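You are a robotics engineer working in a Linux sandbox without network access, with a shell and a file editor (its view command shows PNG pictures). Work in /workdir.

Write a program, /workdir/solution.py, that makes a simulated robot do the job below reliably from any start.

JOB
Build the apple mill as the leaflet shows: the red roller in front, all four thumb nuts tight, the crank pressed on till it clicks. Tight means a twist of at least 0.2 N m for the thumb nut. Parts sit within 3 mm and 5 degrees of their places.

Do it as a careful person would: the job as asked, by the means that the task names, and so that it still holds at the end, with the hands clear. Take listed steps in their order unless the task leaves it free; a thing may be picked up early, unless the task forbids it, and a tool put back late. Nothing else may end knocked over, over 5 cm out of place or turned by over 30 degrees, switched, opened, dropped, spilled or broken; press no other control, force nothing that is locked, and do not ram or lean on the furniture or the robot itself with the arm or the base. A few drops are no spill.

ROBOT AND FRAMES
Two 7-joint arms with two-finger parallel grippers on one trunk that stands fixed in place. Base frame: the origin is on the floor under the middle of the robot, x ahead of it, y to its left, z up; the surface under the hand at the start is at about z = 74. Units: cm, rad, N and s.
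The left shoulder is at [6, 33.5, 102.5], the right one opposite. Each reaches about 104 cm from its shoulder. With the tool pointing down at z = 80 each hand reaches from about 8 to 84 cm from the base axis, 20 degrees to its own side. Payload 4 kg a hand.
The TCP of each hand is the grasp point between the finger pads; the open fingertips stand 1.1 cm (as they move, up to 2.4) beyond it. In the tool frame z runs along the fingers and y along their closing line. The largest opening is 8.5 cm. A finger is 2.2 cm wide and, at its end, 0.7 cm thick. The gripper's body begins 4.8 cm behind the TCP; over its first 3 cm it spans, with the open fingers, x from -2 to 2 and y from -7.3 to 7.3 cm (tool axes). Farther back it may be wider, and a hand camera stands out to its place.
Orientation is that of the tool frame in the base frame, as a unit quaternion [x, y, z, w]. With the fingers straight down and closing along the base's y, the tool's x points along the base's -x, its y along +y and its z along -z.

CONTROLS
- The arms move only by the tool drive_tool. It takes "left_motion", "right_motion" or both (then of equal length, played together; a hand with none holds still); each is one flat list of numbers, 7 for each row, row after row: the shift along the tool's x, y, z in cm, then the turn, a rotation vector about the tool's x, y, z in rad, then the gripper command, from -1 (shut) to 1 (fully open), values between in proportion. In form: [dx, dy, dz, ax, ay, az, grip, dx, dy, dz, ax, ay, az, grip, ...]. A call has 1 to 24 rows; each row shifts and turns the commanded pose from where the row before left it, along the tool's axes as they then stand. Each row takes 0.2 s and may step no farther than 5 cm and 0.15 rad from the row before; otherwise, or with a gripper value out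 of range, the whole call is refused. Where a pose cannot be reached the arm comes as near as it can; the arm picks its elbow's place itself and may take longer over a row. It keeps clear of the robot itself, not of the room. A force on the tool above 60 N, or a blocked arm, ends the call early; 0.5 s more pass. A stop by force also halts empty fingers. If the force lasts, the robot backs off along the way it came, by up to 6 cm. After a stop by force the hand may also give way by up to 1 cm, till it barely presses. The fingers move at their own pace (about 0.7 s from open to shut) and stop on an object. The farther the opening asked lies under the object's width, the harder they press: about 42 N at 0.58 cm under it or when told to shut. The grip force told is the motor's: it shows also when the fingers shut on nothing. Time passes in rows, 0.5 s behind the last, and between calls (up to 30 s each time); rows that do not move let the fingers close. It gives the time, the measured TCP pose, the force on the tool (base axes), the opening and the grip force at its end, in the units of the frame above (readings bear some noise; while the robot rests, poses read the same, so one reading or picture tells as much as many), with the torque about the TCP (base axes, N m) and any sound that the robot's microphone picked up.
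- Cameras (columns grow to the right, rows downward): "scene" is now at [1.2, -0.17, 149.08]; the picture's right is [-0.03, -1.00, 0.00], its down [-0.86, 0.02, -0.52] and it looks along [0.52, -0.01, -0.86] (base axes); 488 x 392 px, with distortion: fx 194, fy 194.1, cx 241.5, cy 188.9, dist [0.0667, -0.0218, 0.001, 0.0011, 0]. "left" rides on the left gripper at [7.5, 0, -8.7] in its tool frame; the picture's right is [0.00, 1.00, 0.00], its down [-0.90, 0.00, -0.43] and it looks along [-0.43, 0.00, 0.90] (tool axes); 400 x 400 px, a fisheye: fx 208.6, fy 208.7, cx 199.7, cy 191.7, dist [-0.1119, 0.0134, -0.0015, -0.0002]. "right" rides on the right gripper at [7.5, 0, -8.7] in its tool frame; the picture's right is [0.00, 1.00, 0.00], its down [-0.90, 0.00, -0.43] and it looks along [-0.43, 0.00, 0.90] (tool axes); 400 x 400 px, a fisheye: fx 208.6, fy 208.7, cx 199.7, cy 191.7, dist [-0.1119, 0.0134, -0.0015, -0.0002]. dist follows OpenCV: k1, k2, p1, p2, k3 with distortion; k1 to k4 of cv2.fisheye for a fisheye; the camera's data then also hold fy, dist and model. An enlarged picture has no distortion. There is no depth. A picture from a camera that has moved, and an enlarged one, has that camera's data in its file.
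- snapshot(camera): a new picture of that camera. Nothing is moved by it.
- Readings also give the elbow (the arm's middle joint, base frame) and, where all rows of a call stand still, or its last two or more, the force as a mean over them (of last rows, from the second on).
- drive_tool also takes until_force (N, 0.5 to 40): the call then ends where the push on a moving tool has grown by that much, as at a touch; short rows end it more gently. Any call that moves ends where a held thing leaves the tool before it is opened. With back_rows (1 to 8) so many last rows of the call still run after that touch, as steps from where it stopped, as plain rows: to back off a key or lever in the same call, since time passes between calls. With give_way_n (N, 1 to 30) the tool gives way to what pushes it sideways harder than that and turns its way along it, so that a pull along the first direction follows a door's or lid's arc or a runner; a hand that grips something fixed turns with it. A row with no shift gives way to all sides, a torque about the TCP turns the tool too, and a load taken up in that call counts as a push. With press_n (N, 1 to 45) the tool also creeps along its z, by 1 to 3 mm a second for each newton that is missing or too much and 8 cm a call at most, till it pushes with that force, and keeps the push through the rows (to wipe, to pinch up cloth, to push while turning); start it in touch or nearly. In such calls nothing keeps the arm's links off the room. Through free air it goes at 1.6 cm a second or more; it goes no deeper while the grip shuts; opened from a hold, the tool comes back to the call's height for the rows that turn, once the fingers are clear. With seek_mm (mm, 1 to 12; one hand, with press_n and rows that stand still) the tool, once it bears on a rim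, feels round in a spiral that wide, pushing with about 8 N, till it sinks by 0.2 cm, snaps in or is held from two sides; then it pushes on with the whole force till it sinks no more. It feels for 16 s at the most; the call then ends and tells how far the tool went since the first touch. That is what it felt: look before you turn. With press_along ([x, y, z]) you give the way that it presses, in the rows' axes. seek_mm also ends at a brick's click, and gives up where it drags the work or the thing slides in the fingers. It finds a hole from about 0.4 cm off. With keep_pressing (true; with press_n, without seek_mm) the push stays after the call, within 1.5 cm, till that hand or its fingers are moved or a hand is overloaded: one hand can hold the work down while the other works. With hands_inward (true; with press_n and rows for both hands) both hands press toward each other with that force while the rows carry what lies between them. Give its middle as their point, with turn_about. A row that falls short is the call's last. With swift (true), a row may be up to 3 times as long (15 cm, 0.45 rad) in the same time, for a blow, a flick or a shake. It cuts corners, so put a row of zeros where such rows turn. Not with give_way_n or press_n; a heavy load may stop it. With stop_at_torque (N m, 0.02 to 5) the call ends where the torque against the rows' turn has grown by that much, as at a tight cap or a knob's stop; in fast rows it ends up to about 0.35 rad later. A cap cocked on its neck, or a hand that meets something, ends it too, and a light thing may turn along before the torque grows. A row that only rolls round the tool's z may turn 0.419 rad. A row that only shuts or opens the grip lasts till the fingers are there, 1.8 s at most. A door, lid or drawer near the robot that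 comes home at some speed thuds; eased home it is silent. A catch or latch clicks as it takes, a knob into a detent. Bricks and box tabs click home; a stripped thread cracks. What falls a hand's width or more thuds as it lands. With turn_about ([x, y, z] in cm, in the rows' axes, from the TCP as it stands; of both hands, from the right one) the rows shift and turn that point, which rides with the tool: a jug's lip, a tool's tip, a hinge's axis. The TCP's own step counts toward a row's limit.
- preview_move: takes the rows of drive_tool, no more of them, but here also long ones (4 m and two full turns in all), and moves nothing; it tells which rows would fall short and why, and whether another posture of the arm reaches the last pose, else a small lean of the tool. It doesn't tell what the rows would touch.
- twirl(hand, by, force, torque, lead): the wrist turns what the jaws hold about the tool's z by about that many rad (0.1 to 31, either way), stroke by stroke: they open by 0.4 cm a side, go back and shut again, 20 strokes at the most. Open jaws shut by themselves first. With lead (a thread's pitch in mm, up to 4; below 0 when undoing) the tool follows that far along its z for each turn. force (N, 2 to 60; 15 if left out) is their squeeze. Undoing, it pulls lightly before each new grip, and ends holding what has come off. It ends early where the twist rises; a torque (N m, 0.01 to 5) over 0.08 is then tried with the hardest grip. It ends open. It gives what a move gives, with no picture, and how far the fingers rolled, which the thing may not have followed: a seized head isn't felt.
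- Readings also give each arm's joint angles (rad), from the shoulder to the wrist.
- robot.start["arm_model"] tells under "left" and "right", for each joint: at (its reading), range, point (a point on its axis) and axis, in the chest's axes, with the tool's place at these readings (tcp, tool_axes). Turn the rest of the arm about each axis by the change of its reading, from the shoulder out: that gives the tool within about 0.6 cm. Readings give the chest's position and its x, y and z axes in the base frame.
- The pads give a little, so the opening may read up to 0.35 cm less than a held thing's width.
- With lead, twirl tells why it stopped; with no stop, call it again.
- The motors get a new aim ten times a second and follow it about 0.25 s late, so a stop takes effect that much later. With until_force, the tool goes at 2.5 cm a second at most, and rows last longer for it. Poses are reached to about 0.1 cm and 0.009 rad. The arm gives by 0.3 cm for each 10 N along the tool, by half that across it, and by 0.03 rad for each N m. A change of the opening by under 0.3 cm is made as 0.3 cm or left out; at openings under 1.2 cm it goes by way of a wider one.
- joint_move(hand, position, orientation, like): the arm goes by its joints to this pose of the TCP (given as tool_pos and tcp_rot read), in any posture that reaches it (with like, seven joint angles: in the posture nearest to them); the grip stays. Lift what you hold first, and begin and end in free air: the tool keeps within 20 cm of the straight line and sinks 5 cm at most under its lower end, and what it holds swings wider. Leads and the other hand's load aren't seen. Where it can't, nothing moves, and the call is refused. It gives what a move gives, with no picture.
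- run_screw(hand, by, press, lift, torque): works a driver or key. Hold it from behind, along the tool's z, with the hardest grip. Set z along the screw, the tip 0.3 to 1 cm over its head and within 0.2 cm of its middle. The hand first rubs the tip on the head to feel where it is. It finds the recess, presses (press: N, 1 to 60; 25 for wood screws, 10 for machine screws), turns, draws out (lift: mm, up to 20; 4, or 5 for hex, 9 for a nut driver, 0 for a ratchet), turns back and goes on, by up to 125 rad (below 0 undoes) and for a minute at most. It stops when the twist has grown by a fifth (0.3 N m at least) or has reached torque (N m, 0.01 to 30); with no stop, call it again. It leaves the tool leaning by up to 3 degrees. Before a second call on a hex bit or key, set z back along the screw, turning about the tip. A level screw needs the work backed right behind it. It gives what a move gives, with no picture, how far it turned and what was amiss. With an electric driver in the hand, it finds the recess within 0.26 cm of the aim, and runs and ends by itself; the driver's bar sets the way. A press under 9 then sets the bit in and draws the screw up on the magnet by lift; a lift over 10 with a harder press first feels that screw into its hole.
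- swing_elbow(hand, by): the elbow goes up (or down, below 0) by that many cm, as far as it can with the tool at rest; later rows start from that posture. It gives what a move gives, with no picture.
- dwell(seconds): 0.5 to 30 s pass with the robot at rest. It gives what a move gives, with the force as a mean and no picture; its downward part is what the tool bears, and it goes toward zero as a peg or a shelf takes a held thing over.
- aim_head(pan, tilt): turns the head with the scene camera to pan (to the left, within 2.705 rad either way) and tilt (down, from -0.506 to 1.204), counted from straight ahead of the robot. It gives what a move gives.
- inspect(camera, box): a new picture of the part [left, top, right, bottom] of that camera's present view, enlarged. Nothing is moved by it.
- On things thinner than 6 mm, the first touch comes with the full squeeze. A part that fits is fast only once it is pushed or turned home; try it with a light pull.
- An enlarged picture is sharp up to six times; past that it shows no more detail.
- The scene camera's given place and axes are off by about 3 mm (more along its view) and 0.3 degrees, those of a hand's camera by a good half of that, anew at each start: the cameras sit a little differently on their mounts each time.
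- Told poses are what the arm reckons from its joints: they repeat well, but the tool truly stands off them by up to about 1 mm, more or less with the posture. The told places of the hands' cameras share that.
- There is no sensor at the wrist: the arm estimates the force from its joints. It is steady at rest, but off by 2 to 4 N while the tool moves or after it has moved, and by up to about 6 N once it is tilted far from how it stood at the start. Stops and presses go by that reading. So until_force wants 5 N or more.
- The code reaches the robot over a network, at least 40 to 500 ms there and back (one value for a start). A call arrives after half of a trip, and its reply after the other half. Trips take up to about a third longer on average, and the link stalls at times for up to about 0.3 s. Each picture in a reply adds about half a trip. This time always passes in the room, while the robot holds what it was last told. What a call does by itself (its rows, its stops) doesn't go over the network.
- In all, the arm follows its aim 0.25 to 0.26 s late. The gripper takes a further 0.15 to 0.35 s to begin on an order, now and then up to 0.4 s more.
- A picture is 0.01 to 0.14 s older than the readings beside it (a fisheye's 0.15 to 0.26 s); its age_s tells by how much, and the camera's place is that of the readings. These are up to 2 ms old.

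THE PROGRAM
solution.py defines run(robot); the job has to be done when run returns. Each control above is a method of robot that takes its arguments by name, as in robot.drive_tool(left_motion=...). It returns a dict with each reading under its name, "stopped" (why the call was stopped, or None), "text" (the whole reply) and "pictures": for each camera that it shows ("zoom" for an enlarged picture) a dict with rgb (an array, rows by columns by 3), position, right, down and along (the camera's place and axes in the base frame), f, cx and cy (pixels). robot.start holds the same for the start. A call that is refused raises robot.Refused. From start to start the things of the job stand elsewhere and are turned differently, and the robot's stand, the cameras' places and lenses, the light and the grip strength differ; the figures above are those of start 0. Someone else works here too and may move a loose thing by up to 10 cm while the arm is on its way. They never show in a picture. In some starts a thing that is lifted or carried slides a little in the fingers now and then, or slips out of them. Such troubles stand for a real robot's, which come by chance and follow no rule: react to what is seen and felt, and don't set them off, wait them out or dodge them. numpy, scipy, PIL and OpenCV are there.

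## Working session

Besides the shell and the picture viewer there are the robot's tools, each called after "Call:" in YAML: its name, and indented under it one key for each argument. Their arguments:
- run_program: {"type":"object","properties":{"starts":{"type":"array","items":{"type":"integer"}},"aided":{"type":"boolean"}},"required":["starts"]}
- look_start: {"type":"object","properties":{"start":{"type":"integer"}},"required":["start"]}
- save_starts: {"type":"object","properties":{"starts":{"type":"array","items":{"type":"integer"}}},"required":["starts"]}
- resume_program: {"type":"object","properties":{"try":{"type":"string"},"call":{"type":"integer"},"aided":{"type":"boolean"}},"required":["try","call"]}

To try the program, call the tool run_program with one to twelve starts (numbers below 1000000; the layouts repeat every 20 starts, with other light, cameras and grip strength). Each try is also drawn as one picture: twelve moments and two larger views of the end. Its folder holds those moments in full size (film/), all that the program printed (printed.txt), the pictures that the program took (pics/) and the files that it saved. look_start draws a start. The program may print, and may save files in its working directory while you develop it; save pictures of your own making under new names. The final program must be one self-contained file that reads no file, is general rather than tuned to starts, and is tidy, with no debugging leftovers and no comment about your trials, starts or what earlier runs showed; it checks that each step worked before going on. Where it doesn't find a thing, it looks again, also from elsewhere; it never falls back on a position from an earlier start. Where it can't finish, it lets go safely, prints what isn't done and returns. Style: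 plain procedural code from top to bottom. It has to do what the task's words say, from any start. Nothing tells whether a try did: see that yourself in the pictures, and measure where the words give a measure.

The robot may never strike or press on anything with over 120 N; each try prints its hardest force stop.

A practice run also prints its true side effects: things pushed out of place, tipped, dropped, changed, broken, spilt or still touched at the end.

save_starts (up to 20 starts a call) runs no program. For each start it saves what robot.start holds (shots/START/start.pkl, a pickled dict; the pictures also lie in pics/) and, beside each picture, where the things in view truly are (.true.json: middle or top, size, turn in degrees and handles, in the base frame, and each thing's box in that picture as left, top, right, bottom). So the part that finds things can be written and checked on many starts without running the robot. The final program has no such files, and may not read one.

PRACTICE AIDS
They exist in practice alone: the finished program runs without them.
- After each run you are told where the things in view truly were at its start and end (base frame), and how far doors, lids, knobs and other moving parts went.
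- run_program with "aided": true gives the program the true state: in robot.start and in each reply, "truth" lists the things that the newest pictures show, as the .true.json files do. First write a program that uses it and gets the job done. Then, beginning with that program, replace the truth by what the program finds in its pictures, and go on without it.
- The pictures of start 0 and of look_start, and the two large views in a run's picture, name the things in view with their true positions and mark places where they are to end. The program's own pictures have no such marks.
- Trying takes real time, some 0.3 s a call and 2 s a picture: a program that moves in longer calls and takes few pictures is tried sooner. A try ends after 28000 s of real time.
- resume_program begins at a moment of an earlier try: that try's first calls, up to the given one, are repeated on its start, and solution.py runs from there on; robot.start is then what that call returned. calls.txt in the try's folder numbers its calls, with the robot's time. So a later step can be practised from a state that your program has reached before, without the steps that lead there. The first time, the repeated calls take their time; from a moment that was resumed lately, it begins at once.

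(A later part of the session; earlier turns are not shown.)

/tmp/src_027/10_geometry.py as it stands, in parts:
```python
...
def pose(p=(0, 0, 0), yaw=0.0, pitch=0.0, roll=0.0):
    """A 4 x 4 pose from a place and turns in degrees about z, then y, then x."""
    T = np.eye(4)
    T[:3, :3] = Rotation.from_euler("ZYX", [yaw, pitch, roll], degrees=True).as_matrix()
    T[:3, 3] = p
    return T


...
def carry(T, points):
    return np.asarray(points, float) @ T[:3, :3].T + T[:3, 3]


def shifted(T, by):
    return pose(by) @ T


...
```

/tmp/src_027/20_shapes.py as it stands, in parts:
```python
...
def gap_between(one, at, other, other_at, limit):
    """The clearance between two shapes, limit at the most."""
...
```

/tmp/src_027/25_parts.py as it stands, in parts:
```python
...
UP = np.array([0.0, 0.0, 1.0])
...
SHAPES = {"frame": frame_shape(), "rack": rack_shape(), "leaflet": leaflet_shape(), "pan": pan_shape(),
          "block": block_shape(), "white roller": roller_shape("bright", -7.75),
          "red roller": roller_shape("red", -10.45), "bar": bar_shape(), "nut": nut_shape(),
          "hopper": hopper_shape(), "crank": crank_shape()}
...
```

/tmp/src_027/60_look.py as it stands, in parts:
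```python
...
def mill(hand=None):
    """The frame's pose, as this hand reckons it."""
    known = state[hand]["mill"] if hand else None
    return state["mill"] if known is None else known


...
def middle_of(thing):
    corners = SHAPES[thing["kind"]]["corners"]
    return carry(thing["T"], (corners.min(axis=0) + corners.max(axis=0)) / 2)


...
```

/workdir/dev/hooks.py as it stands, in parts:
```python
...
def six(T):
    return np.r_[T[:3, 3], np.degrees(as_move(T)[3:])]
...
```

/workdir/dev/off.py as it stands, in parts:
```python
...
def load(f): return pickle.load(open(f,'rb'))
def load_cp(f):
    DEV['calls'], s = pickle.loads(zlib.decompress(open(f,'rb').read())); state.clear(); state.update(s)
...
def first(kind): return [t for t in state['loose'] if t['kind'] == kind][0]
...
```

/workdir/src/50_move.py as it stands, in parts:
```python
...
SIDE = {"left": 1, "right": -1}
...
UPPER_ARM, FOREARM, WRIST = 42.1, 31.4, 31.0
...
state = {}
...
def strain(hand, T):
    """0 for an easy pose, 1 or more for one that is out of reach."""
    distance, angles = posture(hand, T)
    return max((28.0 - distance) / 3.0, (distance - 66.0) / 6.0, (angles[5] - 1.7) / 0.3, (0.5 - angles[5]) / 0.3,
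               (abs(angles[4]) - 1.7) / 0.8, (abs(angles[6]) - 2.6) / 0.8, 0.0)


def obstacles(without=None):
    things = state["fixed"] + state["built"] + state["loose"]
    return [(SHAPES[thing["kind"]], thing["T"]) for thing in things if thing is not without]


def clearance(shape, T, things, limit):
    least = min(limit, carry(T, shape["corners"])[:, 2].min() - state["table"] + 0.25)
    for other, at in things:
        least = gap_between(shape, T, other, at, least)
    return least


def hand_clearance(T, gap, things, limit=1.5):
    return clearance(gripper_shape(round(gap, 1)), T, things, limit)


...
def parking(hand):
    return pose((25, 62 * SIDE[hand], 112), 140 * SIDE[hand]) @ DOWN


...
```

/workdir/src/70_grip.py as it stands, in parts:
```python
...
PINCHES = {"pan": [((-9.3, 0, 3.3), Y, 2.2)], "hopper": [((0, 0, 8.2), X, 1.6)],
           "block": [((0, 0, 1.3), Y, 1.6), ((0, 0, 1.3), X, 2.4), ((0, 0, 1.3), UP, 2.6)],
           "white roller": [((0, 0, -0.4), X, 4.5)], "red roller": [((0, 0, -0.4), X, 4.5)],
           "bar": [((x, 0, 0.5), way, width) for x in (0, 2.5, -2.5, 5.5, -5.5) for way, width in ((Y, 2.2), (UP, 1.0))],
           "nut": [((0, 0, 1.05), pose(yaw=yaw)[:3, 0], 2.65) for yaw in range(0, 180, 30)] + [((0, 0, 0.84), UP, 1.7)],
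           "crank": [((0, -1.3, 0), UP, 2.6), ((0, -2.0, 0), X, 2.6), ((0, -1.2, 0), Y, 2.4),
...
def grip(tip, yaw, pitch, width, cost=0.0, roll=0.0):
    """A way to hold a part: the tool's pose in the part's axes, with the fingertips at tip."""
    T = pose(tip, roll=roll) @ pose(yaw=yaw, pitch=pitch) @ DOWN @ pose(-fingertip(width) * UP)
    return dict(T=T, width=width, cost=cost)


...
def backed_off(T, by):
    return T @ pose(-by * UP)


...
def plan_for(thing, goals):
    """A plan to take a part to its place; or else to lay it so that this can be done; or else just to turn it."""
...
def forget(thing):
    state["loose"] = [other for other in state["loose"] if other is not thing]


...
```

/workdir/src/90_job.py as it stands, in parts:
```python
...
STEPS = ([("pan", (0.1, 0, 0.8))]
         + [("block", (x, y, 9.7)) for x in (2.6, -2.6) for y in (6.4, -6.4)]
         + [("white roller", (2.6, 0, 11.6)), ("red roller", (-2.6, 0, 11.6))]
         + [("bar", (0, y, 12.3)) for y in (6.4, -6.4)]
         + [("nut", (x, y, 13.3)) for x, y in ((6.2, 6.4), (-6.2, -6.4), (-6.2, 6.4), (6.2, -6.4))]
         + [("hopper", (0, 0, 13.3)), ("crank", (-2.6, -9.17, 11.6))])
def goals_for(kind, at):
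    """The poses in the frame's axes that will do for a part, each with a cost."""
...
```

View /tmp/m.png

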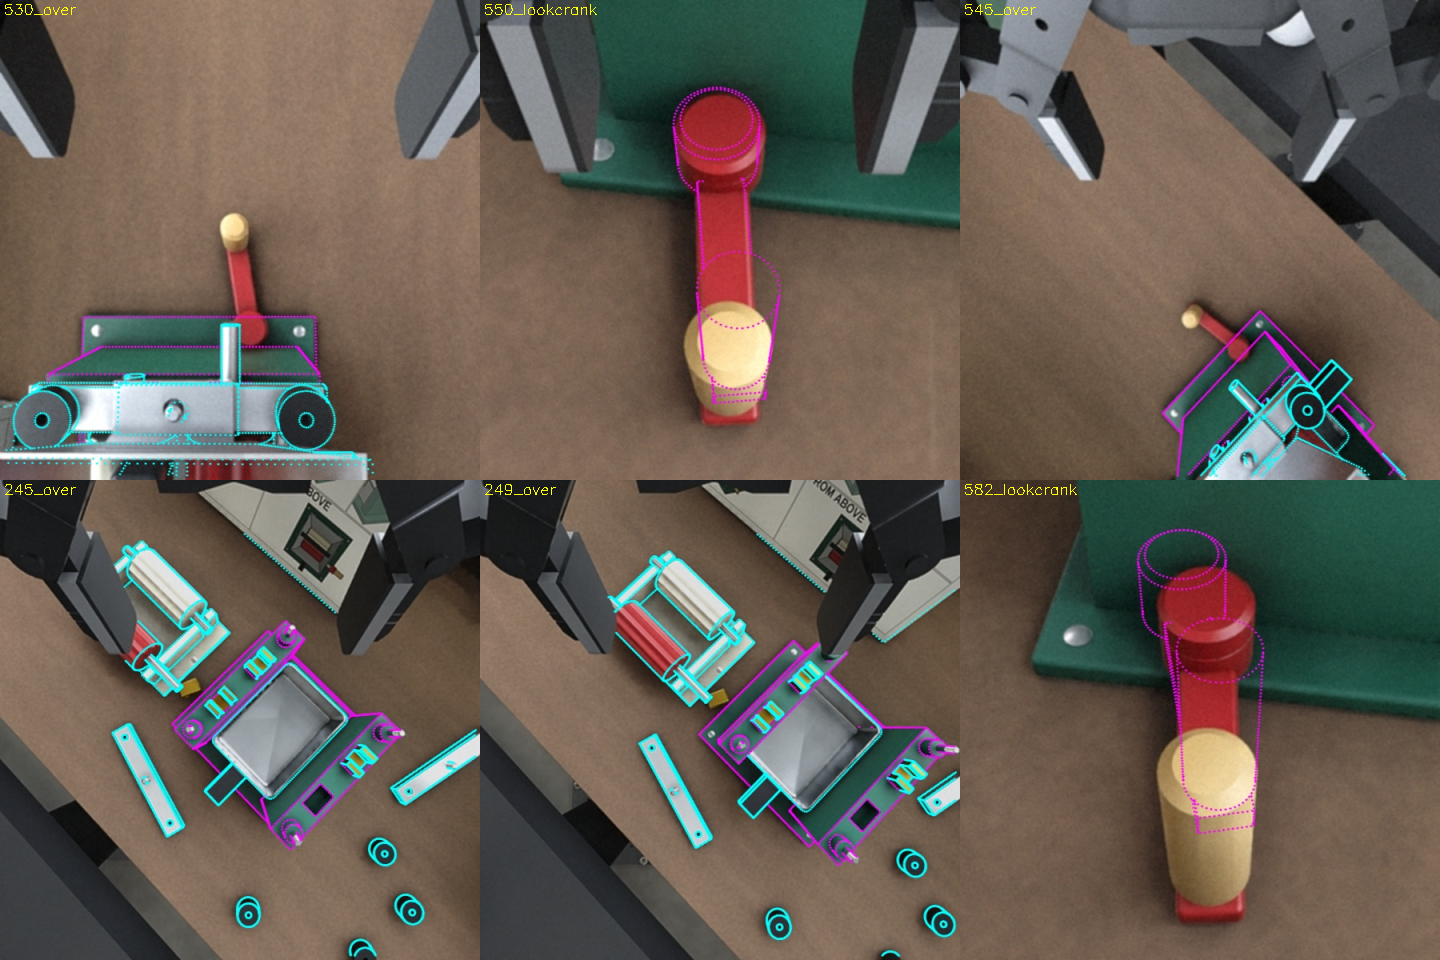

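```bash
cd /workdir && cp -r src /tmp/src_029 && for d in runs/02[0-9]_start*; do [ -f $d/log.txt ] || continue; n=$(grep -c "slipped out" $d/log.txt); fr=$(grep -m1 "\] frame " $d/log.txt | sed 's/.*frame \[ *//' | awk '{print $1,$2}'); echo "$(basename $d) slips=$n frame=$fr"; grep -A8 "MISHAP.*slipped out" $d/log.txt | grep -E "slipped|found" | cut -c1-110; done 2>&1 | head -150; cat dev/off.py dev/dry.py
```

```text
020_start0 slips=0 frame=48.93 2.93
020_start1 slips=1 frame=43.98 -7.02
[239|456] MISHAP the bar slipped out of the fingers
[243|461] found bar 0.95 [ 45.49 -24.67  73.96   0.    -0.     3.09]
020_start10 slips=0 frame=44. 3.05
020_start11 slips=0 frame=44.01 2.95
020_start2 slips=0 frame=43.9 -6.98
020_start3 slips=1 frame=43.97 -12.
[167|308] MISHAP the block slipped out of the fingers
[170|314] found block 0.58 [31.85 28.31 74.   -0.    0.   16.88]
020_start4 slips=0 frame=44.01 -1.91
020_start5 slips=0 frame=49.12 -12.01
020_start6 slips=2 frame=53.99 3.03
[218|406] MISHAP the bar slipped out of the fingers
[221|410] found bar 0.97 [ 71.4  -14.34  73.91  -0.     0.    49.77]
[229|425] MISHAP the bar slipped out of the fingers
[232|429] found bar 0.96 [ 71.31 -14.33  73.91   0.     0.    55.03]
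020_start7 slips=0 frame=48.98 -7.03
020_start8 slips=0 frame=53.9 -6.96
020_start9 slips=0 frame=54.01 -1.93
026_start0 slips=1 frame=48.94 2.94
[273|483] MISHAP the bar slipped out of the fingers
[278|490] found bar 0.93 [ 62.34 -20.21  73.94  -0.    -0.    -4.21]
026_start12 slips=0 frame=49.04 3.11
026_start13 slips=1 frame=49.04 -7.03
[251|530] MISHAP the bar slipped out of the fingers
[256|538] found bar 0.91 [ 52.8  -30.14  74.04   0.     0.    -0.36]
026_start14 slips=0 frame=44.01 -12.05
026_start15 slips=0 frame=49. -7.02
026_start16 slips=0 frame=54.07 -7.14
026_start17 slips=0 frame=49.07 3.02
026_start18 slips=0 frame=48.98 7.98
026_start19 slips=0 frame=48.95 2.88
026_start3 slips=2 frame=43.97 -11.99
[497|1571] MISHAP the crank slipped out of the fingers
[503|1580] found crank 0.71 [  38.69  -24.18   75.25 -127.67  123.96    3.23]
[527|1634] MISHAP the crank slipped out of the fingers
[531|1640] found crank 0.63 [ 49.75 -44.22  73.95 -89.93   4.14  -4.14]
026_start5 slips=2 frame=49.11 -12.
[295|552] MISHAP the bar slipped out of the fingers
[300|559] found bar 0.93 [ 61.76 -31.09  74.05  -0.     0.   167.39]
[444|1169] MISHAP the nut slipped out of the fingers
[449|1176] found nut 0.51 [ 33.79 -21.09  74.05   0.    -0.     0.  ]
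026_start8 slips=0 frame=53.89 -6.96
027_start21 slips=0 frame=43.96 -6.99
027_start22 slips=1 frame=44.05 -7.04
[519|1650] MISHAP the crank slipped out of the fingers
[524|1658] found crank 0.83 [ 46.84 -37.64  75.27   0.97   2.79 -38.2 ]
027_start23 slips=0 frame=43.88 -11.93
027_start25 slips=0 frame=48.99 -12.04
027_start26 slips=0 frame=54.05 3.
027_start27 slips=3 frame=48.97 -6.99
[83|193] MISHAP the pan slipped out of the fingers
[88|201] found pan 0.93 [  48.69   32.98   74.      0.     -0.   -141.81]
[176|402] MISHAP the block slipped out of the fingers
[180|409] found block 0.93 [  33.26   -0.46   75.2  -117.4    18.9   117.4 ]
[511|1845] MISHAP the hopper slipped out of the fingers
[515|1851] found hopper 0.5 [ 56.68 -45.8   74.    -0.    -0.   154.1 ]
027_start29 slips=0 frame=53.95 -1.98
027_start30 slips=0 frame=44.1 3.
027_start32 slips=0 frame=49.01 2.95
027_start35 slips=1 frame=49.01 -6.95
[666|1838] MISHAP the crank slipped out of the fingers
027_start36 slips=0 frame=54.03 -7.01
027_start38 slips=0 frame=48.99 7.96
028_start23 slips=0 frame=
029_start31 slips=3 frame=44.03 3.01
[168|328] MISHAP the block slipped out of the fingers
[183|345] found block 0.52 [ 52.5   25.77  75.23 -42.67  82.47  42.67]
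[295|587] MISHAP the block slipped out of the fingers
[299|592] found block 0.89 [ 48.71  42.37  74.04  -0.    -0.   131.79]
[384|749] MISHAP the bar slipped out of the fingers
[388|755] found bar 0.94 [ 53.91 -18.84  74.04   0.    -0.     9.  ]
029_start33 slips=0 frame=49.02 -7.
029_start34 slips=0 frame=43.93 -11.99
029_start37 slips=1 frame=49. 2.97
[525|1634] MISHAP the crank slipped out of the fingers
[545|1659] found crank 0.41 [ 45.16  -4.62  74.05 -72.34  64.28 -64.28]
029_start39 slips=0 frame=49. 3.03
029_start40 slips=3 frame=49.03 2.98
[176|300] MISHAP the block slipped out of the fingers
[181|307] found block 0.8 [ 32.84  19.2   74.7   60.36 -81.64 -81.64]
[269|532] MISHAP the block slipped out of the fingers
[274|538] found block 0.52 [ 46.91  44.6   74.7   39.56 102.72 102.72]
[650|1856] MISHAP the crank slipped out of the fingers
[655|1863] found crank 0.85 [ 54.33 -29.3   75.2   53.31 169.02  -1.35]
029_start41 slips=2 frame=44. -6.92
[219|450] MISHAP the block slipped out of the fingers
[223|456] found block 0.85 [47.52 44.1  74.87 50.73 92.43 92.43]
[537|1768] MISHAP the hopper slipped out of the fingers
[541|1774] found hopper 0.65 [ 58.22 -41.09  74.07  -0.    -0.    86.73]
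029_start42 slips=0 frame=43.98 -6.98
029_start43 slips=0 frame=43.99 -12.03
029_start44 slips=0 frame=43.94 -1.96
029_start45 slips=1 frame=48.95 -12.01
[239|454] MISHAP the block slipped out of the fingers
[245|463] found block 0.66 [  45.     -0.43   76.72  -25.7  -178.15   -0.  ]
[249|476] found block 0.76 [  46.14   -0.82   75.32 -115.94   21.27  115.94]
[253|508] found block 0.78 [  46.13   -0.82   75.32 -115.91   21.32  115.91]
[257|542] found block 0.82 [  46.13   -0.83   75.32 -115.44   22.06  115.44]
029_start48 slips=0 frame=54.02 -6.99
import glob
for f in sorted(glob.glob('/workdir/src/*.py'))+['/workdir/dev/hooks.py']: exec(compile(open(f).read(),f,'exec'))
def note(*a): print(*a)
def load(f): return pickle.load(open(f,'rb'))
def load_cp(f):
    DEV['calls'], s = pickle.loads(zlib.decompress(open(f,'rb').read())); state.clear(); state.update(s)
def dv(f):
    D=load(f); v=view_of(D['view']); v['T']=D['view']['T']
    if 'tool' in v:
        g=D['gap'][0] if D.get('hand','')=='left' else D['gap'][1] if D.get('hand','')=='right' else D['gap'][0]
        v['blockers']=[(gripper_shape(round(max(g,0),1))['sight'],v['tool'])]
    return v,D
def first(kind): return [t for t in state['loose'] if t['kind'] == kind][0]
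import json
def pic(f):
    d=json.load(open(f[:-4]+'.json')); d['rgb']=cv2.imread(f)[...,::-1].copy(); return view_of(d)
def draw(view,items,sc=1.5):
    im=cv2.resize(view['rgb'][...,::-1],None,fx=sc,fy=sc,interpolation=cv2.INTER_CUBIC)
    for k,(sh,T) in enumerate(items):
        _,px,_=seen_edges(sh,T,view,[it for it in items if it[1] is not T])
        for u,v in (px+.5)*sc-.5: cv2.circle(im,(int(u*8),int(v*8)),6,[(255,0,255),(255,255,0)][k>0],-1,cv2.LINE_AA,3)
    return im[::-1,::-1].copy() if 'tool' in view else im
# kinematic dry run of the planning: python3 dev/dry.py seed cp_files...
import sys,os
exec(open('/workdir/dev/off.py').read())
def checkpoint(n): pass
def show(*a): pass
LOG=[]
def note(*a): LOG.append(' '.join(map(str,a)))
class Robot:
    class Refused(Exception): pass
def put(hand,T,prev=None):
    r=state['reply']; r[hand+'_tool_pos']=T[:3,3].copy(); r[hand+'_tcp_rot']=Rotation.from_matrix(T[:3,:3]).as_quat()
    q=posture(hand,T)[1]
    if prev is not None: q[6]=np.unwrap([prev,q[6]])[1]
    if abs(q[6])>3.5: LOG.append('WARN j7 %.2f'%q[6])
    r[hand+'_joint angles']=q; r[hand+'_ft_force']=np.zeros(3)
def play(hand,poses,**o):
    for T in poses:
        put(hand,T,joints(hand)[6]); state['reply']['t']+=0.2
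        if strain(hand,T)>1.1: LOG.append('WARN strain %.2f %s'%(strain(hand,T),six(T)))
    state[hand]['aim']=poses[-1]
    state['reply'][hand+'_finger_gap']=state[hand]['gap'] or DEV.get('width',0)
    state['clicked']=True; return dict(stopped=None,text='snap')
def move_joints(hand,T,like):
    LOG.append('WARN joint move'); put(hand,T); state[hand]['aim']=T; return True
_plan_for=plan_for
def plan_for(thing,goals):
    p=_plan_for(thing,goals)
    if p: DEV['width']=p['width']
    return p
def look_again(hand,thing): return True
def hand_view(*a): return None
def fit_held(*a): return None,1
def see_held(hand,place): state[hand]['seen']=mill(hand)
def feel_in(hand,place,way,enough): go(hand,tool_for(hand,place))

def look_at_place(hand,kind,place,*a): return place
def search(kind,near): LOG.append('WARN search'); state['loose'].append(DEV['last'])
_forget=forget
def forget(t): DEV['last']=t; _forget(t)
def turn_nut(hand,by,torque):
    state[hand].update(gap=4.0,held=None); state['reply'][hand+'_finger_gap']=4.0; return 'rose to the torque'
def command(name,**k): return dict(text='',stopped=None)
def jog(kind,rng):
    """moves one loose part of this kind by up to 10 cm, maybe tipped"""
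    c=[t for t in state['loose'] if t['kind']==kind and not t.get('perched')]
    if not c: return
    t=c[rng.integers(len(c))]; sh=SHAPES[kind]
    for _ in range(50):
        a=rng.uniform(0,6.28); d=rng.uniform(3,10)
        rest=sh['rests'][rng.integers(len(sh['rests']))] if rng.random()<0.3 else None
        p=t['T'][:3,3]+d*np.array([np.cos(a),np.sin(a),0])
        T=pose(p,rng.uniform(-30,30))@pose(-t['T'][:3,3])@t['T'] if rest is None else pose(np.r_[p[:2],state['table']],rng.uniform(0,360))@rest
        x,y,_=carry(inv(mill()),p)
        if p[0]>26 and abs(p[1])<55 and all(gap_between(sh,T,o,at,1.0)>=1.0 for o,at in obstacles(t)):
            t['T']=T; LOG.append('JOG %s %s'%(kind,six(T))); return
seed=int(sys.argv[1])
for f in sys.argv[2:]:
    load_cp(f); LOG.clear(); rng=np.random.default_rng([seed,sum(map(ord,f))])
    state.update(robot=Robot,reply=dict(t=0),failed=[],attempt=None,clicked=False)
    for h in SIDE: put(h,state[h]['aim']); state['reply'][h+'_finger_gap']=8.5
    t0=time.time(); res='ok'; slow=0
    try:
        for kind,at in STEPS[len(state["built"]):]:
            if seed and rng.random()<0.7: jog(kind,rng)
            t1=time.time(); install(kind,at); slow=max(slow,time.time()-t1)
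        _clear_hands()
    except Impasse as e: res='FAIL %s %s'%(kind,e)
    print(f.split('/')[1],seed,res,'cpu %.0f max %.0f'%(time.time()-t0,slow),'asides',sum('aside' in l for l in LOG),flush=True)
    out=[l for l in LOG if l.startswith(('WARN','MISHAP'))]
    for l in (LOG[-12:] if res!='ok' else out[:4]+[l for l in LOG if 'plan crank' in l and os.environ.get('V')]): print('     ',l[:150])
```

```bash
cd /workdir && awk -F'[][|]' '$2>=176 && $2<=300' runs/029_start40/log.txt | grep -vE "wide|   frame|held|off |placed|down" | cut -c1-220; sed -n '215,235p;706,716p' runs/029_start40/calls.txt | cut -c1-200
```

```text
[176|300] MISHAP the block slipped out of the fingers
[181|307] found block 0.8 [ 32.84  19.2   74.7   60.36 -81.64 -81.64]
[181|307] plan block right  [ -0.62   0.     4.11   0.   165.     0.  ] 4.0 -1.6
[183|316]     joint_move | q [ 0.1   0.13  1.26  1.57 -0.12  1.53  1.86]
[184|318]     joint_move | q [-0.21  0.08  0.87  1.56 -0.06  1.52  1.78]
[185|320]     joint_move | q [-0.58  0.07  0.46  1.55 -0.03  1.52  1.73]
[186|322]     joint_move | q [-0.98  0.08  0.02  1.54  0.    1.52  1.69]
[193|331] look block [0.78 0.77 0.67 0.57] [-0.   -0.03  0.15  0.   -0.    0.25]
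[196|337] gripped 1.59 1.6 [-0.   -0.01  0.02 -0.02  0.12  0.09]
[202|348]     joint_move | q [ 0.71  0.54 -0.    1.52  0.01  0.96  0.92]
[208|356]     drive_tool | stopped in row 6 (right hand): TOUCH
[209|364] seek [-0.02 -0.03  0.05  1.93 -1.05 -0.15] [0.4 1.6 1.2]
[214|370] CHECKPOINT block
[214|370] plan block right aside [   0.      1.82    2.65  104.09 -104.1    37.89] 4.8 -0.5
[215|374]     drive_tool | right hand out of reach, approached as far as the arm can: row 7 (row 7: the arm would meet the other arm; short by 1.7 cm and 0.035 rad)
[216|375]     drive_tool | right hand out of reach, approached as far as the arm can: row 3 (row 3: the arm would meet the robot's body; short by 3.0 cm and 0.07 rad)
[218|385]     joint_move | q [-0.95  0.08  0.05  1.54 -0.    1.53  1.7 ]
[220|392]     joint_move | q [ 0.33 -0.35 -0.44  2.39  0.25  0.9   0.76]
[221|394]     joint_move | q [ 1.02 -0.31  0.01  2.4   0.45  1.    0.41]
[222|397]     drive_tool | right hand out of reach, approached as far as the arm can: row 10 (row 10: the arm would meet the other arm; short by 1.4 cm and 0.035 rad)
[224|406]     joint_move | q [-1.    0.08 -0.01  1.54  0.    1.52  1.69]
[224|406] MISHAP the arm found no way
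[224|406] plan block right aside [  0.     1.82   2.65 104.1  104.09 -37.89] 4.8 -0.5
[226|418]     drive_tool | right hand out of reach, approached as far as the arm can: row 10 (row 10: the arm would meet the other arm; short by 1.4 cm and 0.017 rad)
[227|420]     drive_tool | right hand out of reach, approached as far as the arm can: row 3 (row 3: the arm would meet the other arm; short by 2.9 cm and 0.035 rad)
[229|433]     joint_move | q [-0.88  0.07  0.13  1.55 -0.01  1.52  1.7 ]
[231|444]     drive_tool | right hand out of reach, approached as far as the arm can: row 10 (row 10: the arm would meet the other arm; short by 1.4 cm and 0.017 rad)
[233|457]     joint_move | q [-0.89  0.08  0.12  1.54 -0.01  1.53  1.7 ]
[233|457] MISHAP the arm found no way
[233|457] plan block right aside [  0.     2.05   2.18  90.73 -90.73  52.38] 4.8 1.4
[235|464]     joint_move | q [ 0.17 -0.3  -0.35  2.29  0.08  0.97  1.11]
[236|466]     joint_move | q [ 0.69 -0.28  0.02  2.3   0.24  1.    0.87]
[238|471]     joint_move | q [ 1.45  0.9  -0.02  1.27  0.59  1.15  1.08]
[241|473] look block [0.38 0.28 0.16 0.12] [ 0.01 -0.06  0.14  0.    0.   -2.53]
[244|480] gripped 2.41 2.4 [-0.01 -0.01 -0.05 -0.01  0.11 -0.14]
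[249|492]     drive_tool | stopped in row 13 (right hand): TOUCH
[251|495] plan block left  [  0.     0.     3.95   0.   180.     0.  ] 4.0 -2.8
[253|505]     joint_move | q [ 1.43 -0.13  0.59  2.3   0.25  0.36 -0.27]
[254|507]     joint_move | q [ 0.93 -0.09  0.14  2.29  0.03  0.35 -0.05]
[256|514]     joint_move | q [ 0.1   0.13  1.27  1.57 -0.13  1.54  1.87]
[261|520] look block [0.88 0.88 0.74 0.59] [ 0.03  0.13  0.    0.   -0.01 -0.21]
[265|527] gripped 1.59 1.6 [ 0.02  0.04 -0.01 -0.26 -0.02 -0.29]
[269|532] MISHAP the block slipped out of the fingers
[271|536]     joint_move | q [-0.36  0.15  0.01  1.88 -0.38  1.    1.34]
[274|538] found block 0.52 [ 46.91  44.6   74.7   39.56 102.72 102.72]
[274|538] plan block left aside [  0.     2.05   2.18  90.73 -90.73  52.38] 4.8 -2.3
[277|546]     joint_move | q [-0.46  0.97  0.01  1.12 -0.19  1.54 -0.32]
[280|548] look block [0.74 0.74 0.24 0.15] [-0.22 -0.02 -0.   -0.    0.   -2.06]
[283|555] gripped 2.41 2.4 [ 0.01 -0.05  0.02  0.04 -0.02 -0.26]
[286|562]     joint_move | q [-0.61  1.01 -0.02  1.35 -0.41  1.41  1.07]
[288|566]     joint_move | q [-0.81  1.16 -0.05  1.38 -0.63  1.49  2.69]
[290|568]     drive_tool | stopped in row 3 (left hand): TOUCH
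[292|571] plan block left  [  0.     0.     3.95 180.    -0.     0.  ] 4.0 -3.4
[295|579]     joint_move | q [-0.12  0.49  0.21  1.9  -0.14  0.77  0.41]
[298|581] look block [0.8  0.79 0.63 0.43] [ 0.02  0.37 -0.   -0.   -0.   -0.2 ]
215 373.7 s drive_tool
216 375.1 s drive_tool
217 377.4 s drive_tool
218 384.7 s joint_move
219 387.8 s drive_tool
220 391.6 s joint_move
221 394.0 s joint_move
222 396.7 s drive_tool
223 399.1 s drive_tool
224 406.2 s joint_move
225 411.0 s drive_tool
226 418.4 s drive_tool
227 419.8 s drive_tool
228 422.0 s drive_tool
229 432.9 s joint_move
230 436.2 s drive_tool
231 443.6 s drive_tool
232 446.0 s drive_tool
233 456.8 s joint_move
234 461.6 s drive_tool
235 464.4 s joint_move
706 1958.8 s drive_tool
707 1960.4 s drive_tool
708 1961.3 s drive_tool
709 1962.9 s drive_tool
710 1964.7 s drive_tool
711 1965.7 s drive_tool
712 1966.7 s drive_tool
713 1967.6 s drive_tool
714 1969.2 s drive_tool
715 1970.3 s drive_tool
716 1971.3 s drive_tool
```

```bash
cd /workdir && grep -c "would meet" runs/02[6-9]_start*/log.txt | grep -v ":0"; cat > /tmp/a.py <<'E'
exec(open('/workdir/dev/off.py').read())
load_cp('runs/029_start40/cp_214_block.bin'); state.update(failed=[])
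for t in state['loose']:
    if t['kind']=='block':
        print(six(t['T']))
        p=plan_for(t,goals_for(*STEPS[len(state['built'])])); T=backed_off(t['T']@p['T'],8); print(p['hand'],six(T),'wrist',T[:3,3]-WRIST*T[:3,2], 'put',six(mill()@p['goal']))
print(state['left']['shoulder'], parking('left'))
E
python3 /tmp/a.py; grep -h "would meet" runs/02[6-9]_start*/log.txt | cut -c1-180 | head -20
```

```text
runs/027_start27/log.txt:1
runs/029_start40/log.txt:6
[ 32.84  19.2   74.7   60.36 -81.64 -81.64]
right [ 24.45  21.78  81.66  19.31 128.84  -9.  ] wrist [  1.74  28.74 101.59] put [ 45.99  43.93  74.05   0.01   0.01 134.99]
[  5.75  33.46 102.47] [[  0.77  -0.64   0.    25.  ]
 [ -0.64  -0.77   0.    62.  ]
 [  0.     0.    -1.   112.  ]
 [  0.     0.     0.     1.  ]]
[219|513]     drive_tool | right hand out of reach, approached as far as the arm can: row 2 (row 2: the arm would meet the other arm; short by 1.4 cm and 0.0 rad)
[215|374]     drive_tool | right hand out of reach, approached as far as the arm can: row 7 (row 7: the arm would meet the other arm; short by 1.7 cm and 0.035 rad)
[216|375]     drive_tool | right hand out of reach, approached as far as the arm can: row 3 (row 3: the arm would meet the robot's body; short by 3.0 cm and 0.07 rad)
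[222|397]     drive_tool | right hand out of reach, approached as far as the arm can: row 10 (row 10: the arm would meet the other arm; short by 1.4 cm and 0.035 rad)
[226|418]     drive_tool | right hand out of reach, approached as far as the arm can: row 10 (row 10: the arm would meet the other arm; short by 1.4 cm and 0.017 rad)
[227|420]     drive_tool | right hand out of reach, approached as far as the arm can: row 3 (row 3: the arm would meet the other arm; short by 2.9 cm and 0.035 rad)
[231|444]     drive_tool | right hand out of reach, approached as far as the arm can: row 10 (row 10: the arm would meet the other arm; short by 1.4 cm and 0.017 rad)
```

```bash
cd /workdir && cat > /tmp/a.py <<'E'
exec(open('/workdir/dev/off.py').read())
W=[]
for f in glob.glob('runs/02[679]_start*/*.pkl'):
    D=load(f); v=D['view']
    if 'tool' in v and D['hand']:
        T=v['tool']; w=T[:3,3]-WRIST*T[:3,2]; W.append([w[0],w[1]*SIDE[D['hand']],w[2]])
W=np.array(W); print(len(W))
for y in range(-50,70,10):
    s=W[(W[:,1]>=y)&(W[:,1]<y+10)]
    if len(s): print(y,len(s),s[np.argsort(s[:,0])[:4]].round(0).tolist())
E
python3 /tmp/a.py
```

```text
2085
-40 6 [[19.0, -33.0, 114.0], [20.0, -33.0, 114.0], [33.0, -31.0, 116.0], [33.0, -31.0, 116.0]]
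-30 34 [[12.0, -26.0, 111.0], [22.0, -26.0, 116.0], [22.0, -26.0, 116.0], [24.0, -29.0, 101.0]]
-20 179 [[13.0, -13.0, 113.0], [14.0, -12.0, 113.0], [14.0, -12.0, 113.0], [14.0, -12.0, 113.0]]
-10 409 [[2.0, -10.0, 102.0], [9.0, -8.0, 104.0], [14.0, -7.0, 113.0], [14.0, -7.0, 113.0]]
0 630 [[14.0, 4.0, 113.0], [18.0, 7.0, 114.0], [18.0, 3.0, 113.0], [18.0, 7.0, 114.0]]
10 355 [[26.0, 11.0, 130.0], [29.0, 11.0, 130.0], [29.0, 11.0, 130.0], [31.0, 18.0, 124.0]]
20 153 [[29.0, 29.0, 130.0], [29.0, 29.0, 130.0], [29.0, 29.0, 130.0], [29.0, 29.0, 130.0]]
30 109 [[29.0, 35.0, 130.0], [29.0, 35.0, 130.0], [32.0, 31.0, 111.0], [32.0, 36.0, 113.0]]
40 125 [[27.0, 49.0, 116.0], [33.0, 41.0, 116.0], [33.0, 41.0, 116.0], [34.0, 42.0, 113.0]]
50 66 [[23.0, 54.0, 111.0], [29.0, 50.0, 116.0], [29.0, 59.0, 130.0], [29.0, 59.0, 130.0]]
60 17 [[17.0, 64.0, 102.0], [17.0, 66.0, 102.0], [18.0, 65.0, 102.0], [24.0, 61.0, 117.0]]
```

```bash
cd /workdir && cat > dev/cover.py <<'E'
# how many awkward places can be gripped: python3 dev/cover.py cp kind zone n
import sys
exec(open('/workdir/dev/off.py').read())
def note(*a): pass
def sample(kind,zone,rng):
    sh=SHAPES[kind]
    while True:
        x,y,z=dict(pan=(rng.uniform(-6,6),rng.uniform(-4.4,4.4),1.02),rack=(rng.uniform(-7,5),rng.uniform(14,31),0.57),
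                   gap=(rng.uniform(-9,9),rng.uniform(10,13.6),0),ledge=(rng.uniform(-9,9),rng.choice([-1,1])*rng.uniform(7.7,10),0.8),
                   near=(rng.uniform(-14,14),rng.uniform(-15,36),0))[zone]
        T=mill()@pose((x,y,z),rng.uniform(0,360))@sh['rests'][rng.integers(len(sh['rests']))]
        c=clearance(sh,shifted(T,0.1*UP),[o for o in obstacles()],2.0)
        if min(gap_between(sh,shifted(T,.1*UP),o,a,3) for o,a in obstacles())>0 and (zone!='near' or min(gap_between(sh,T,o,a,3) for o,a in obstacles())<2.0): return T
if __name__=='__main__':
    f,kind,zone,n=sys.argv[1:5]; rng=np.random.default_rng(1); out=[]
    for i in range(int(n)):
        load_cp(f); state.update(failed=[])
        forget(first(kind)); T=sample(kind,zone,rng); t=dict(kind=kind,T=T,askew=True); state['loose'].append(t)
        at=[a for k,a in STEPS[len(state['built']):] if k==kind][0]; t0=time.time()
        p=plan_for(t,goals_for(kind,at))
        d='' if p or 'plan_drag' not in globals() else 'drag %s'%(plan_drag(t) is not None)
        print(carry(inv(mill()),middle_of(t)),'ok %s %.1f'%(p['hand'],p['cost']) if p else 'NONE',d,'%.0fs'%(time.time()-t0),flush=True)
E
(timeout 550 python3 dev/cover.py runs/029_start45/cp_*_pan.bin block pan 12 > /tmp/c1 2>&1 &  timeout 550 python3 dev/cover.py runs/029_start45/cp_*_pan.bin block ledge 12 > /tmp/c2 2>&1; wait); paste /tmp/c1 /tmp/c2
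```

```text
[-2.04  2.54  1.82] NONE  32s	[-5.34  9.43  1.6 ] NONE  27s
[-5.52  0.25  1.82] NONE  33s	[ 0.29 -9.13  2.09] ok right 1.6  9s
[-4.22  2.81  2.31] NONE  60s	[1.68 9.63 1.6 ] NONE  27s
[ 4.74 -0.68  2.32] NONE  9s	[-5.56 -9.67  2.09] ok right -1.0  9s
[-4.73  1.17  2.22] NONE  34s	[-5.12  9.55  2.  ] ok left 4.0  10s
[1.04 2.99 2.31] NONE  58s	[ 5.88 -9.22  2.11] NONE  9s
[0.08 2.51 1.82] ok left 2.9  12s	[ 6.61 -9.57  2.  ] NONE  31s
[-3.75 -0.94  2.22] NONE  32s	[2.25 8.9  2.  ] NONE  27s
[ 2.98 -0.51  1.82] NONE  33s	[ 8.99 -9.66  1.6 ] NONE  30s
[-1.65  2.29  2.31] NONE  60s	[-7.65  8.94  2.11] NONE  8s
[4.34 2.04 2.33] NONE  9s	[ 8.17 -9.24  2.1 ] NONE  8s
[-4.58 -1.23  2.31] NONE  62s	[-3.81  9.4   2.09] ok left -0.6  7s
```

```bash
cd /workdir && cat > /tmp/a.py <<'E'
import sys
__name__='x'
exec(open('/workdir/dev/cover.py').read())
def rich(thing):
    T, grips = thing["T"], []
    pinches = [(carry(T, point), T[:3, :3] @ closing, width, 0.0) for point, closing, width in PINCHES[thing["kind"]]]
    if thing["kind"] == "block":
        lines = [pose(yaw=yaw)[:3, 0] for yaw in range(0, 180, 15)]
        pinches += [(middle_of(thing), line, np.ptp(carry(T, SHAPES["block"]["corners"]) @ line), 2.0) for line in lines]
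    for point, line, width, cost in pinches:
        heading = np.degrees(np.arctan2(line[1], line[0]))
        for yaw in (heading - 90, heading + 90) if abs(line[2]) < 0.25 else ():
            for lean,deep,aside in product(range(-50,51,10),(0.6,-0.2),(0,0.6,-0.6)):
                tip = point + pose(yaw=yaw, pitch=lean)[:3, :3] @ (aside,0,-deep)
                tip[2] = max(tip[2], state["table"] + 0.25 + 1.1 * abs(np.sin(np.radians(lean))))
                way = grip(tip, yaw, lean, width, cost + abs(lean) / 60)
                grips.append(dict(way, T=inv(T) @ way["T"],info=(round(yaw),lean,deep,aside,round(width,1))))
    return grips
f,kind,zone,n=sys.argv[1:5]; rng=np.random.default_rng(1)
for i in range(int(n)):
    load_cp(f); state.update(failed=[])
    forget(first(kind)); T=sample(kind,zone,rng); t=dict(kind=kind,T=T); around=obstacles(); t0=time.time(); res=[]
    for way in rich(t):
        pick=T@way['T']
        if min(max(strain(h,backed_off(pick,by)) for by in (0,8)) for h in SIDE)>=1: continue
        r=hand_clearance(pick,way['width']+1,around,1.0)
        if r>0.1: r=min(hand_clearance(backed_off(pick,by),g,around,1.0) for by in (0,3,7) for g in (way['width'],way['width']+1))
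        res.append((round(r,2),way['info']))
    res.sort(reverse=True)
    print(carry(inv(mill()),middle_of(t)),sum(r[0]>0.3 for r in res),res[0],'%.0fs'%(time.time()-t0),flush=True)
E
(timeout 550 python3 /tmp/a.py runs/029_start45/cp_*_pan.bin block pan 12 > /tmp/c1 2>&1 &  timeout 550 python3 /tmp/a.py runs/029_start45/cp_*_pan.bin block ledge 12 > /tmp/c2 2>&1; wait); sed 's/np.float64//g' /tmp/c1 /tmp/c2
```

```text
[-2.04  2.54  1.82] 0 ((0.27), (90, 0, -0.2, -0.6, (2.7))) 8s
[-5.52  0.25  1.82] 0 ((-0.09), (180, 50, -0.2, 0.6, (2.4))) 8s
[-4.22  2.81  2.31] 0 ((-0.19), (90, 0, 0.6, 0, (2.6))) 8s
[ 4.74 -0.68  2.32] 0 ((-0.39), (90, 10, -0.2, -0.6, (2.1))) 7s
[-4.73  1.17  2.22] 0 ((-0.26), (90, 10, -0.2, 0.6, (2.3))) 8s
[1.04 2.99 2.31] 10 ((0.74), (-90, 10, -0.2, 0.6, (2.8))) 8s
[0.08 2.51 1.82] 14 (1.0, (90, 0, -0.2, -0.6, (2.8))) 8s
[-3.75 -0.94  2.22] 0 ((-0.28), (105, 0, -0.2, -0.6, (3.0))) 7s
[ 2.98 -0.51  1.82] 0 ((-0.01), (-60, 0, -0.2, -0.6, (3.0))) 7s
[-1.65  2.29  2.31] 16 ((0.76), (90, 0, -0.2, -0.6, (2.8))) 8s
[4.34 2.04 2.33] 0 ((-0.31), (240, 10, -0.2, 0.6, (2.3))) 7s
[-4.58 -1.23  2.31] 0 ((-0.12), (120, 10, 0.6, -0.6, (2.7))) 8s
[-5.34  9.43  1.6 ] 18 ((0.63), (-90, -20, -0.2, 0, (2.7))) 7s
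[ 0.29 -9.13  2.09] 32 ((0.97), (90, -10, -0.2, -0.6, (2.8))) 9s
[1.68 9.63 1.6 ] 63 ((0.84), (-89, -10, -0.2, -0.6, 2.6)) 8s
[-5.56 -9.67  2.09] 95 (1.0, (90, -20, -0.2, -0.6, (2.6))) 11s
[-5.12  9.55  2.  ] 34 ((0.81), (-90, -20, -0.2, 0, (2.8))) 8s
[ 5.88 -9.22  2.11] 42 ((0.76), (90, -30, -0.2, -0.6, (2.1))) 9s
[ 6.61 -9.57  2.  ] 68 ((0.83), (75, -20, -0.2, -0.6, (1.8))) 9s
[2.25 8.9  2.  ] 12 ((0.8), (90, 20, -0.2, 0.6, (3.0))) 7s
[ 8.99 -9.66  1.6 ] 8 ((0.5), (255, 20, -0.2, 0.6, (3.4))) 7s
[-7.65  8.94  2.11] 79 ((0.67), (-75, -20, -0.2, 0, (2.8))) 10s
[ 8.17 -9.24  2.1 ] 12 ((0.58), (255, 30, -0.2, 0.6, (2.8))) 7s
[-3.81  9.4   2.09] 34 ((0.74), (102, 10, -0.2, 0.6, 2.4)) 7s
```

```bash
cd /workdir && cat > /tmp/a.py <<'E'
exec(open('/workdir/dev/off.py').read())
import re,os
for d in sorted(glob.glob('runs/02[0679]_start*')):
    L=open(d+'/log.txt').read().split('\n'); fs=sorted(glob.glob(d+'/*.pkl'),key=lambda f:int(os.path.basename(f).split('_')[0]))
    for l in L:
        m=re.match(r'\[(\d+)\|.*MISHAP the (.*) slipped',l)
        if m:
            c=int(m[1]); k=m[2]; n=lambda f:int(os.path.basename(f).split('_')[0])
            a=[f for f in fs if n(f)<c and 'look' in f][-1]; b=[f for f in fs if n(f)>c and 'over' in f][0]
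            A,B=load(a),load(b); F=[t['T'] for t in A['world'] if t['kind']=='frame'][0]
            p=carry(inv(F),A['items'][0][1][:3,3]); q=carry(inv(F),B['view']['middle']) if 'middle' in B['view'] else None
            if q is None:
                T=B['view']['T']; q=carry(inv(F),T[:3,3]+T[:3,2]*(74-T[2,3])/T[2,2])
            print(os.path.basename(d),k,'taken at',p[:2].round(0),'lost at',q[:2].round(0))
E
python3 /tmp/a.py
```

```text
020_start1 bar taken at [  1. -18.] lost at [  1. -18.]
020_start3 block taken at [-12.  41.] lost at [-12.  41.]
020_start6 bar taken at [ 17. -17.] lost at [ 17. -17.]
020_start6 bar taken at [ 17. -17.] lost at [ 17. -17.]
026_start0 bar taken at [ 14. -24.] lost at [ 14. -24.]
026_start13 bar taken at [  4. -23.] lost at [  3. -24.]
026_start3 crank taken at [-17. -44.] lost at [ -0. -14.]
026_start3 crank taken at [  6. -32.] lost at [ 10. -32.]
026_start5 bar taken at [ 13. -19.] lost at [ 13. -19.]
026_start5 nut taken at [-18. -13.] lost at [-15.  -8.]
027_start22 crank taken at [  4. -32.] lost at [  5. -32.]
027_start27 pan taken at [ 3. 42.] lost at [-1. 40.]
027_start27 block taken at [-13.   6.] lost at [-13.   6.]
027_start27 hopper taken at [  7. -38.] lost at [  7. -39.]
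027_start35 crank taken at [ -6. -44.] lost at [ -5. -27.]
029_start31 block taken at [11. 25.] lost at [6. 5.]
029_start31 block taken at [ 5. 41.] lost at [ 4. 37.]
029_start31 bar taken at [ 10. -22.] lost at [ 10. -22.]
029_start37 crank taken at [ -2. -46.] lost at [ -3. -17.]
029_start40 block taken at [-15.  16.] lost at [-15.  16.]
029_start40 block taken at [-3. 41.] lost at [-3. 34.]
029_start40 crank taken at [  0. -32.] lost at [ -4. -25.]
029_start41 block taken at [ 1. 51.] lost at [ 1. 47.]
029_start41 hopper taken at [ 12. -34.] lost at [ 12. -35.]
029_start45 block taken at [ 5. 41.] lost at [-1.  6.]
```

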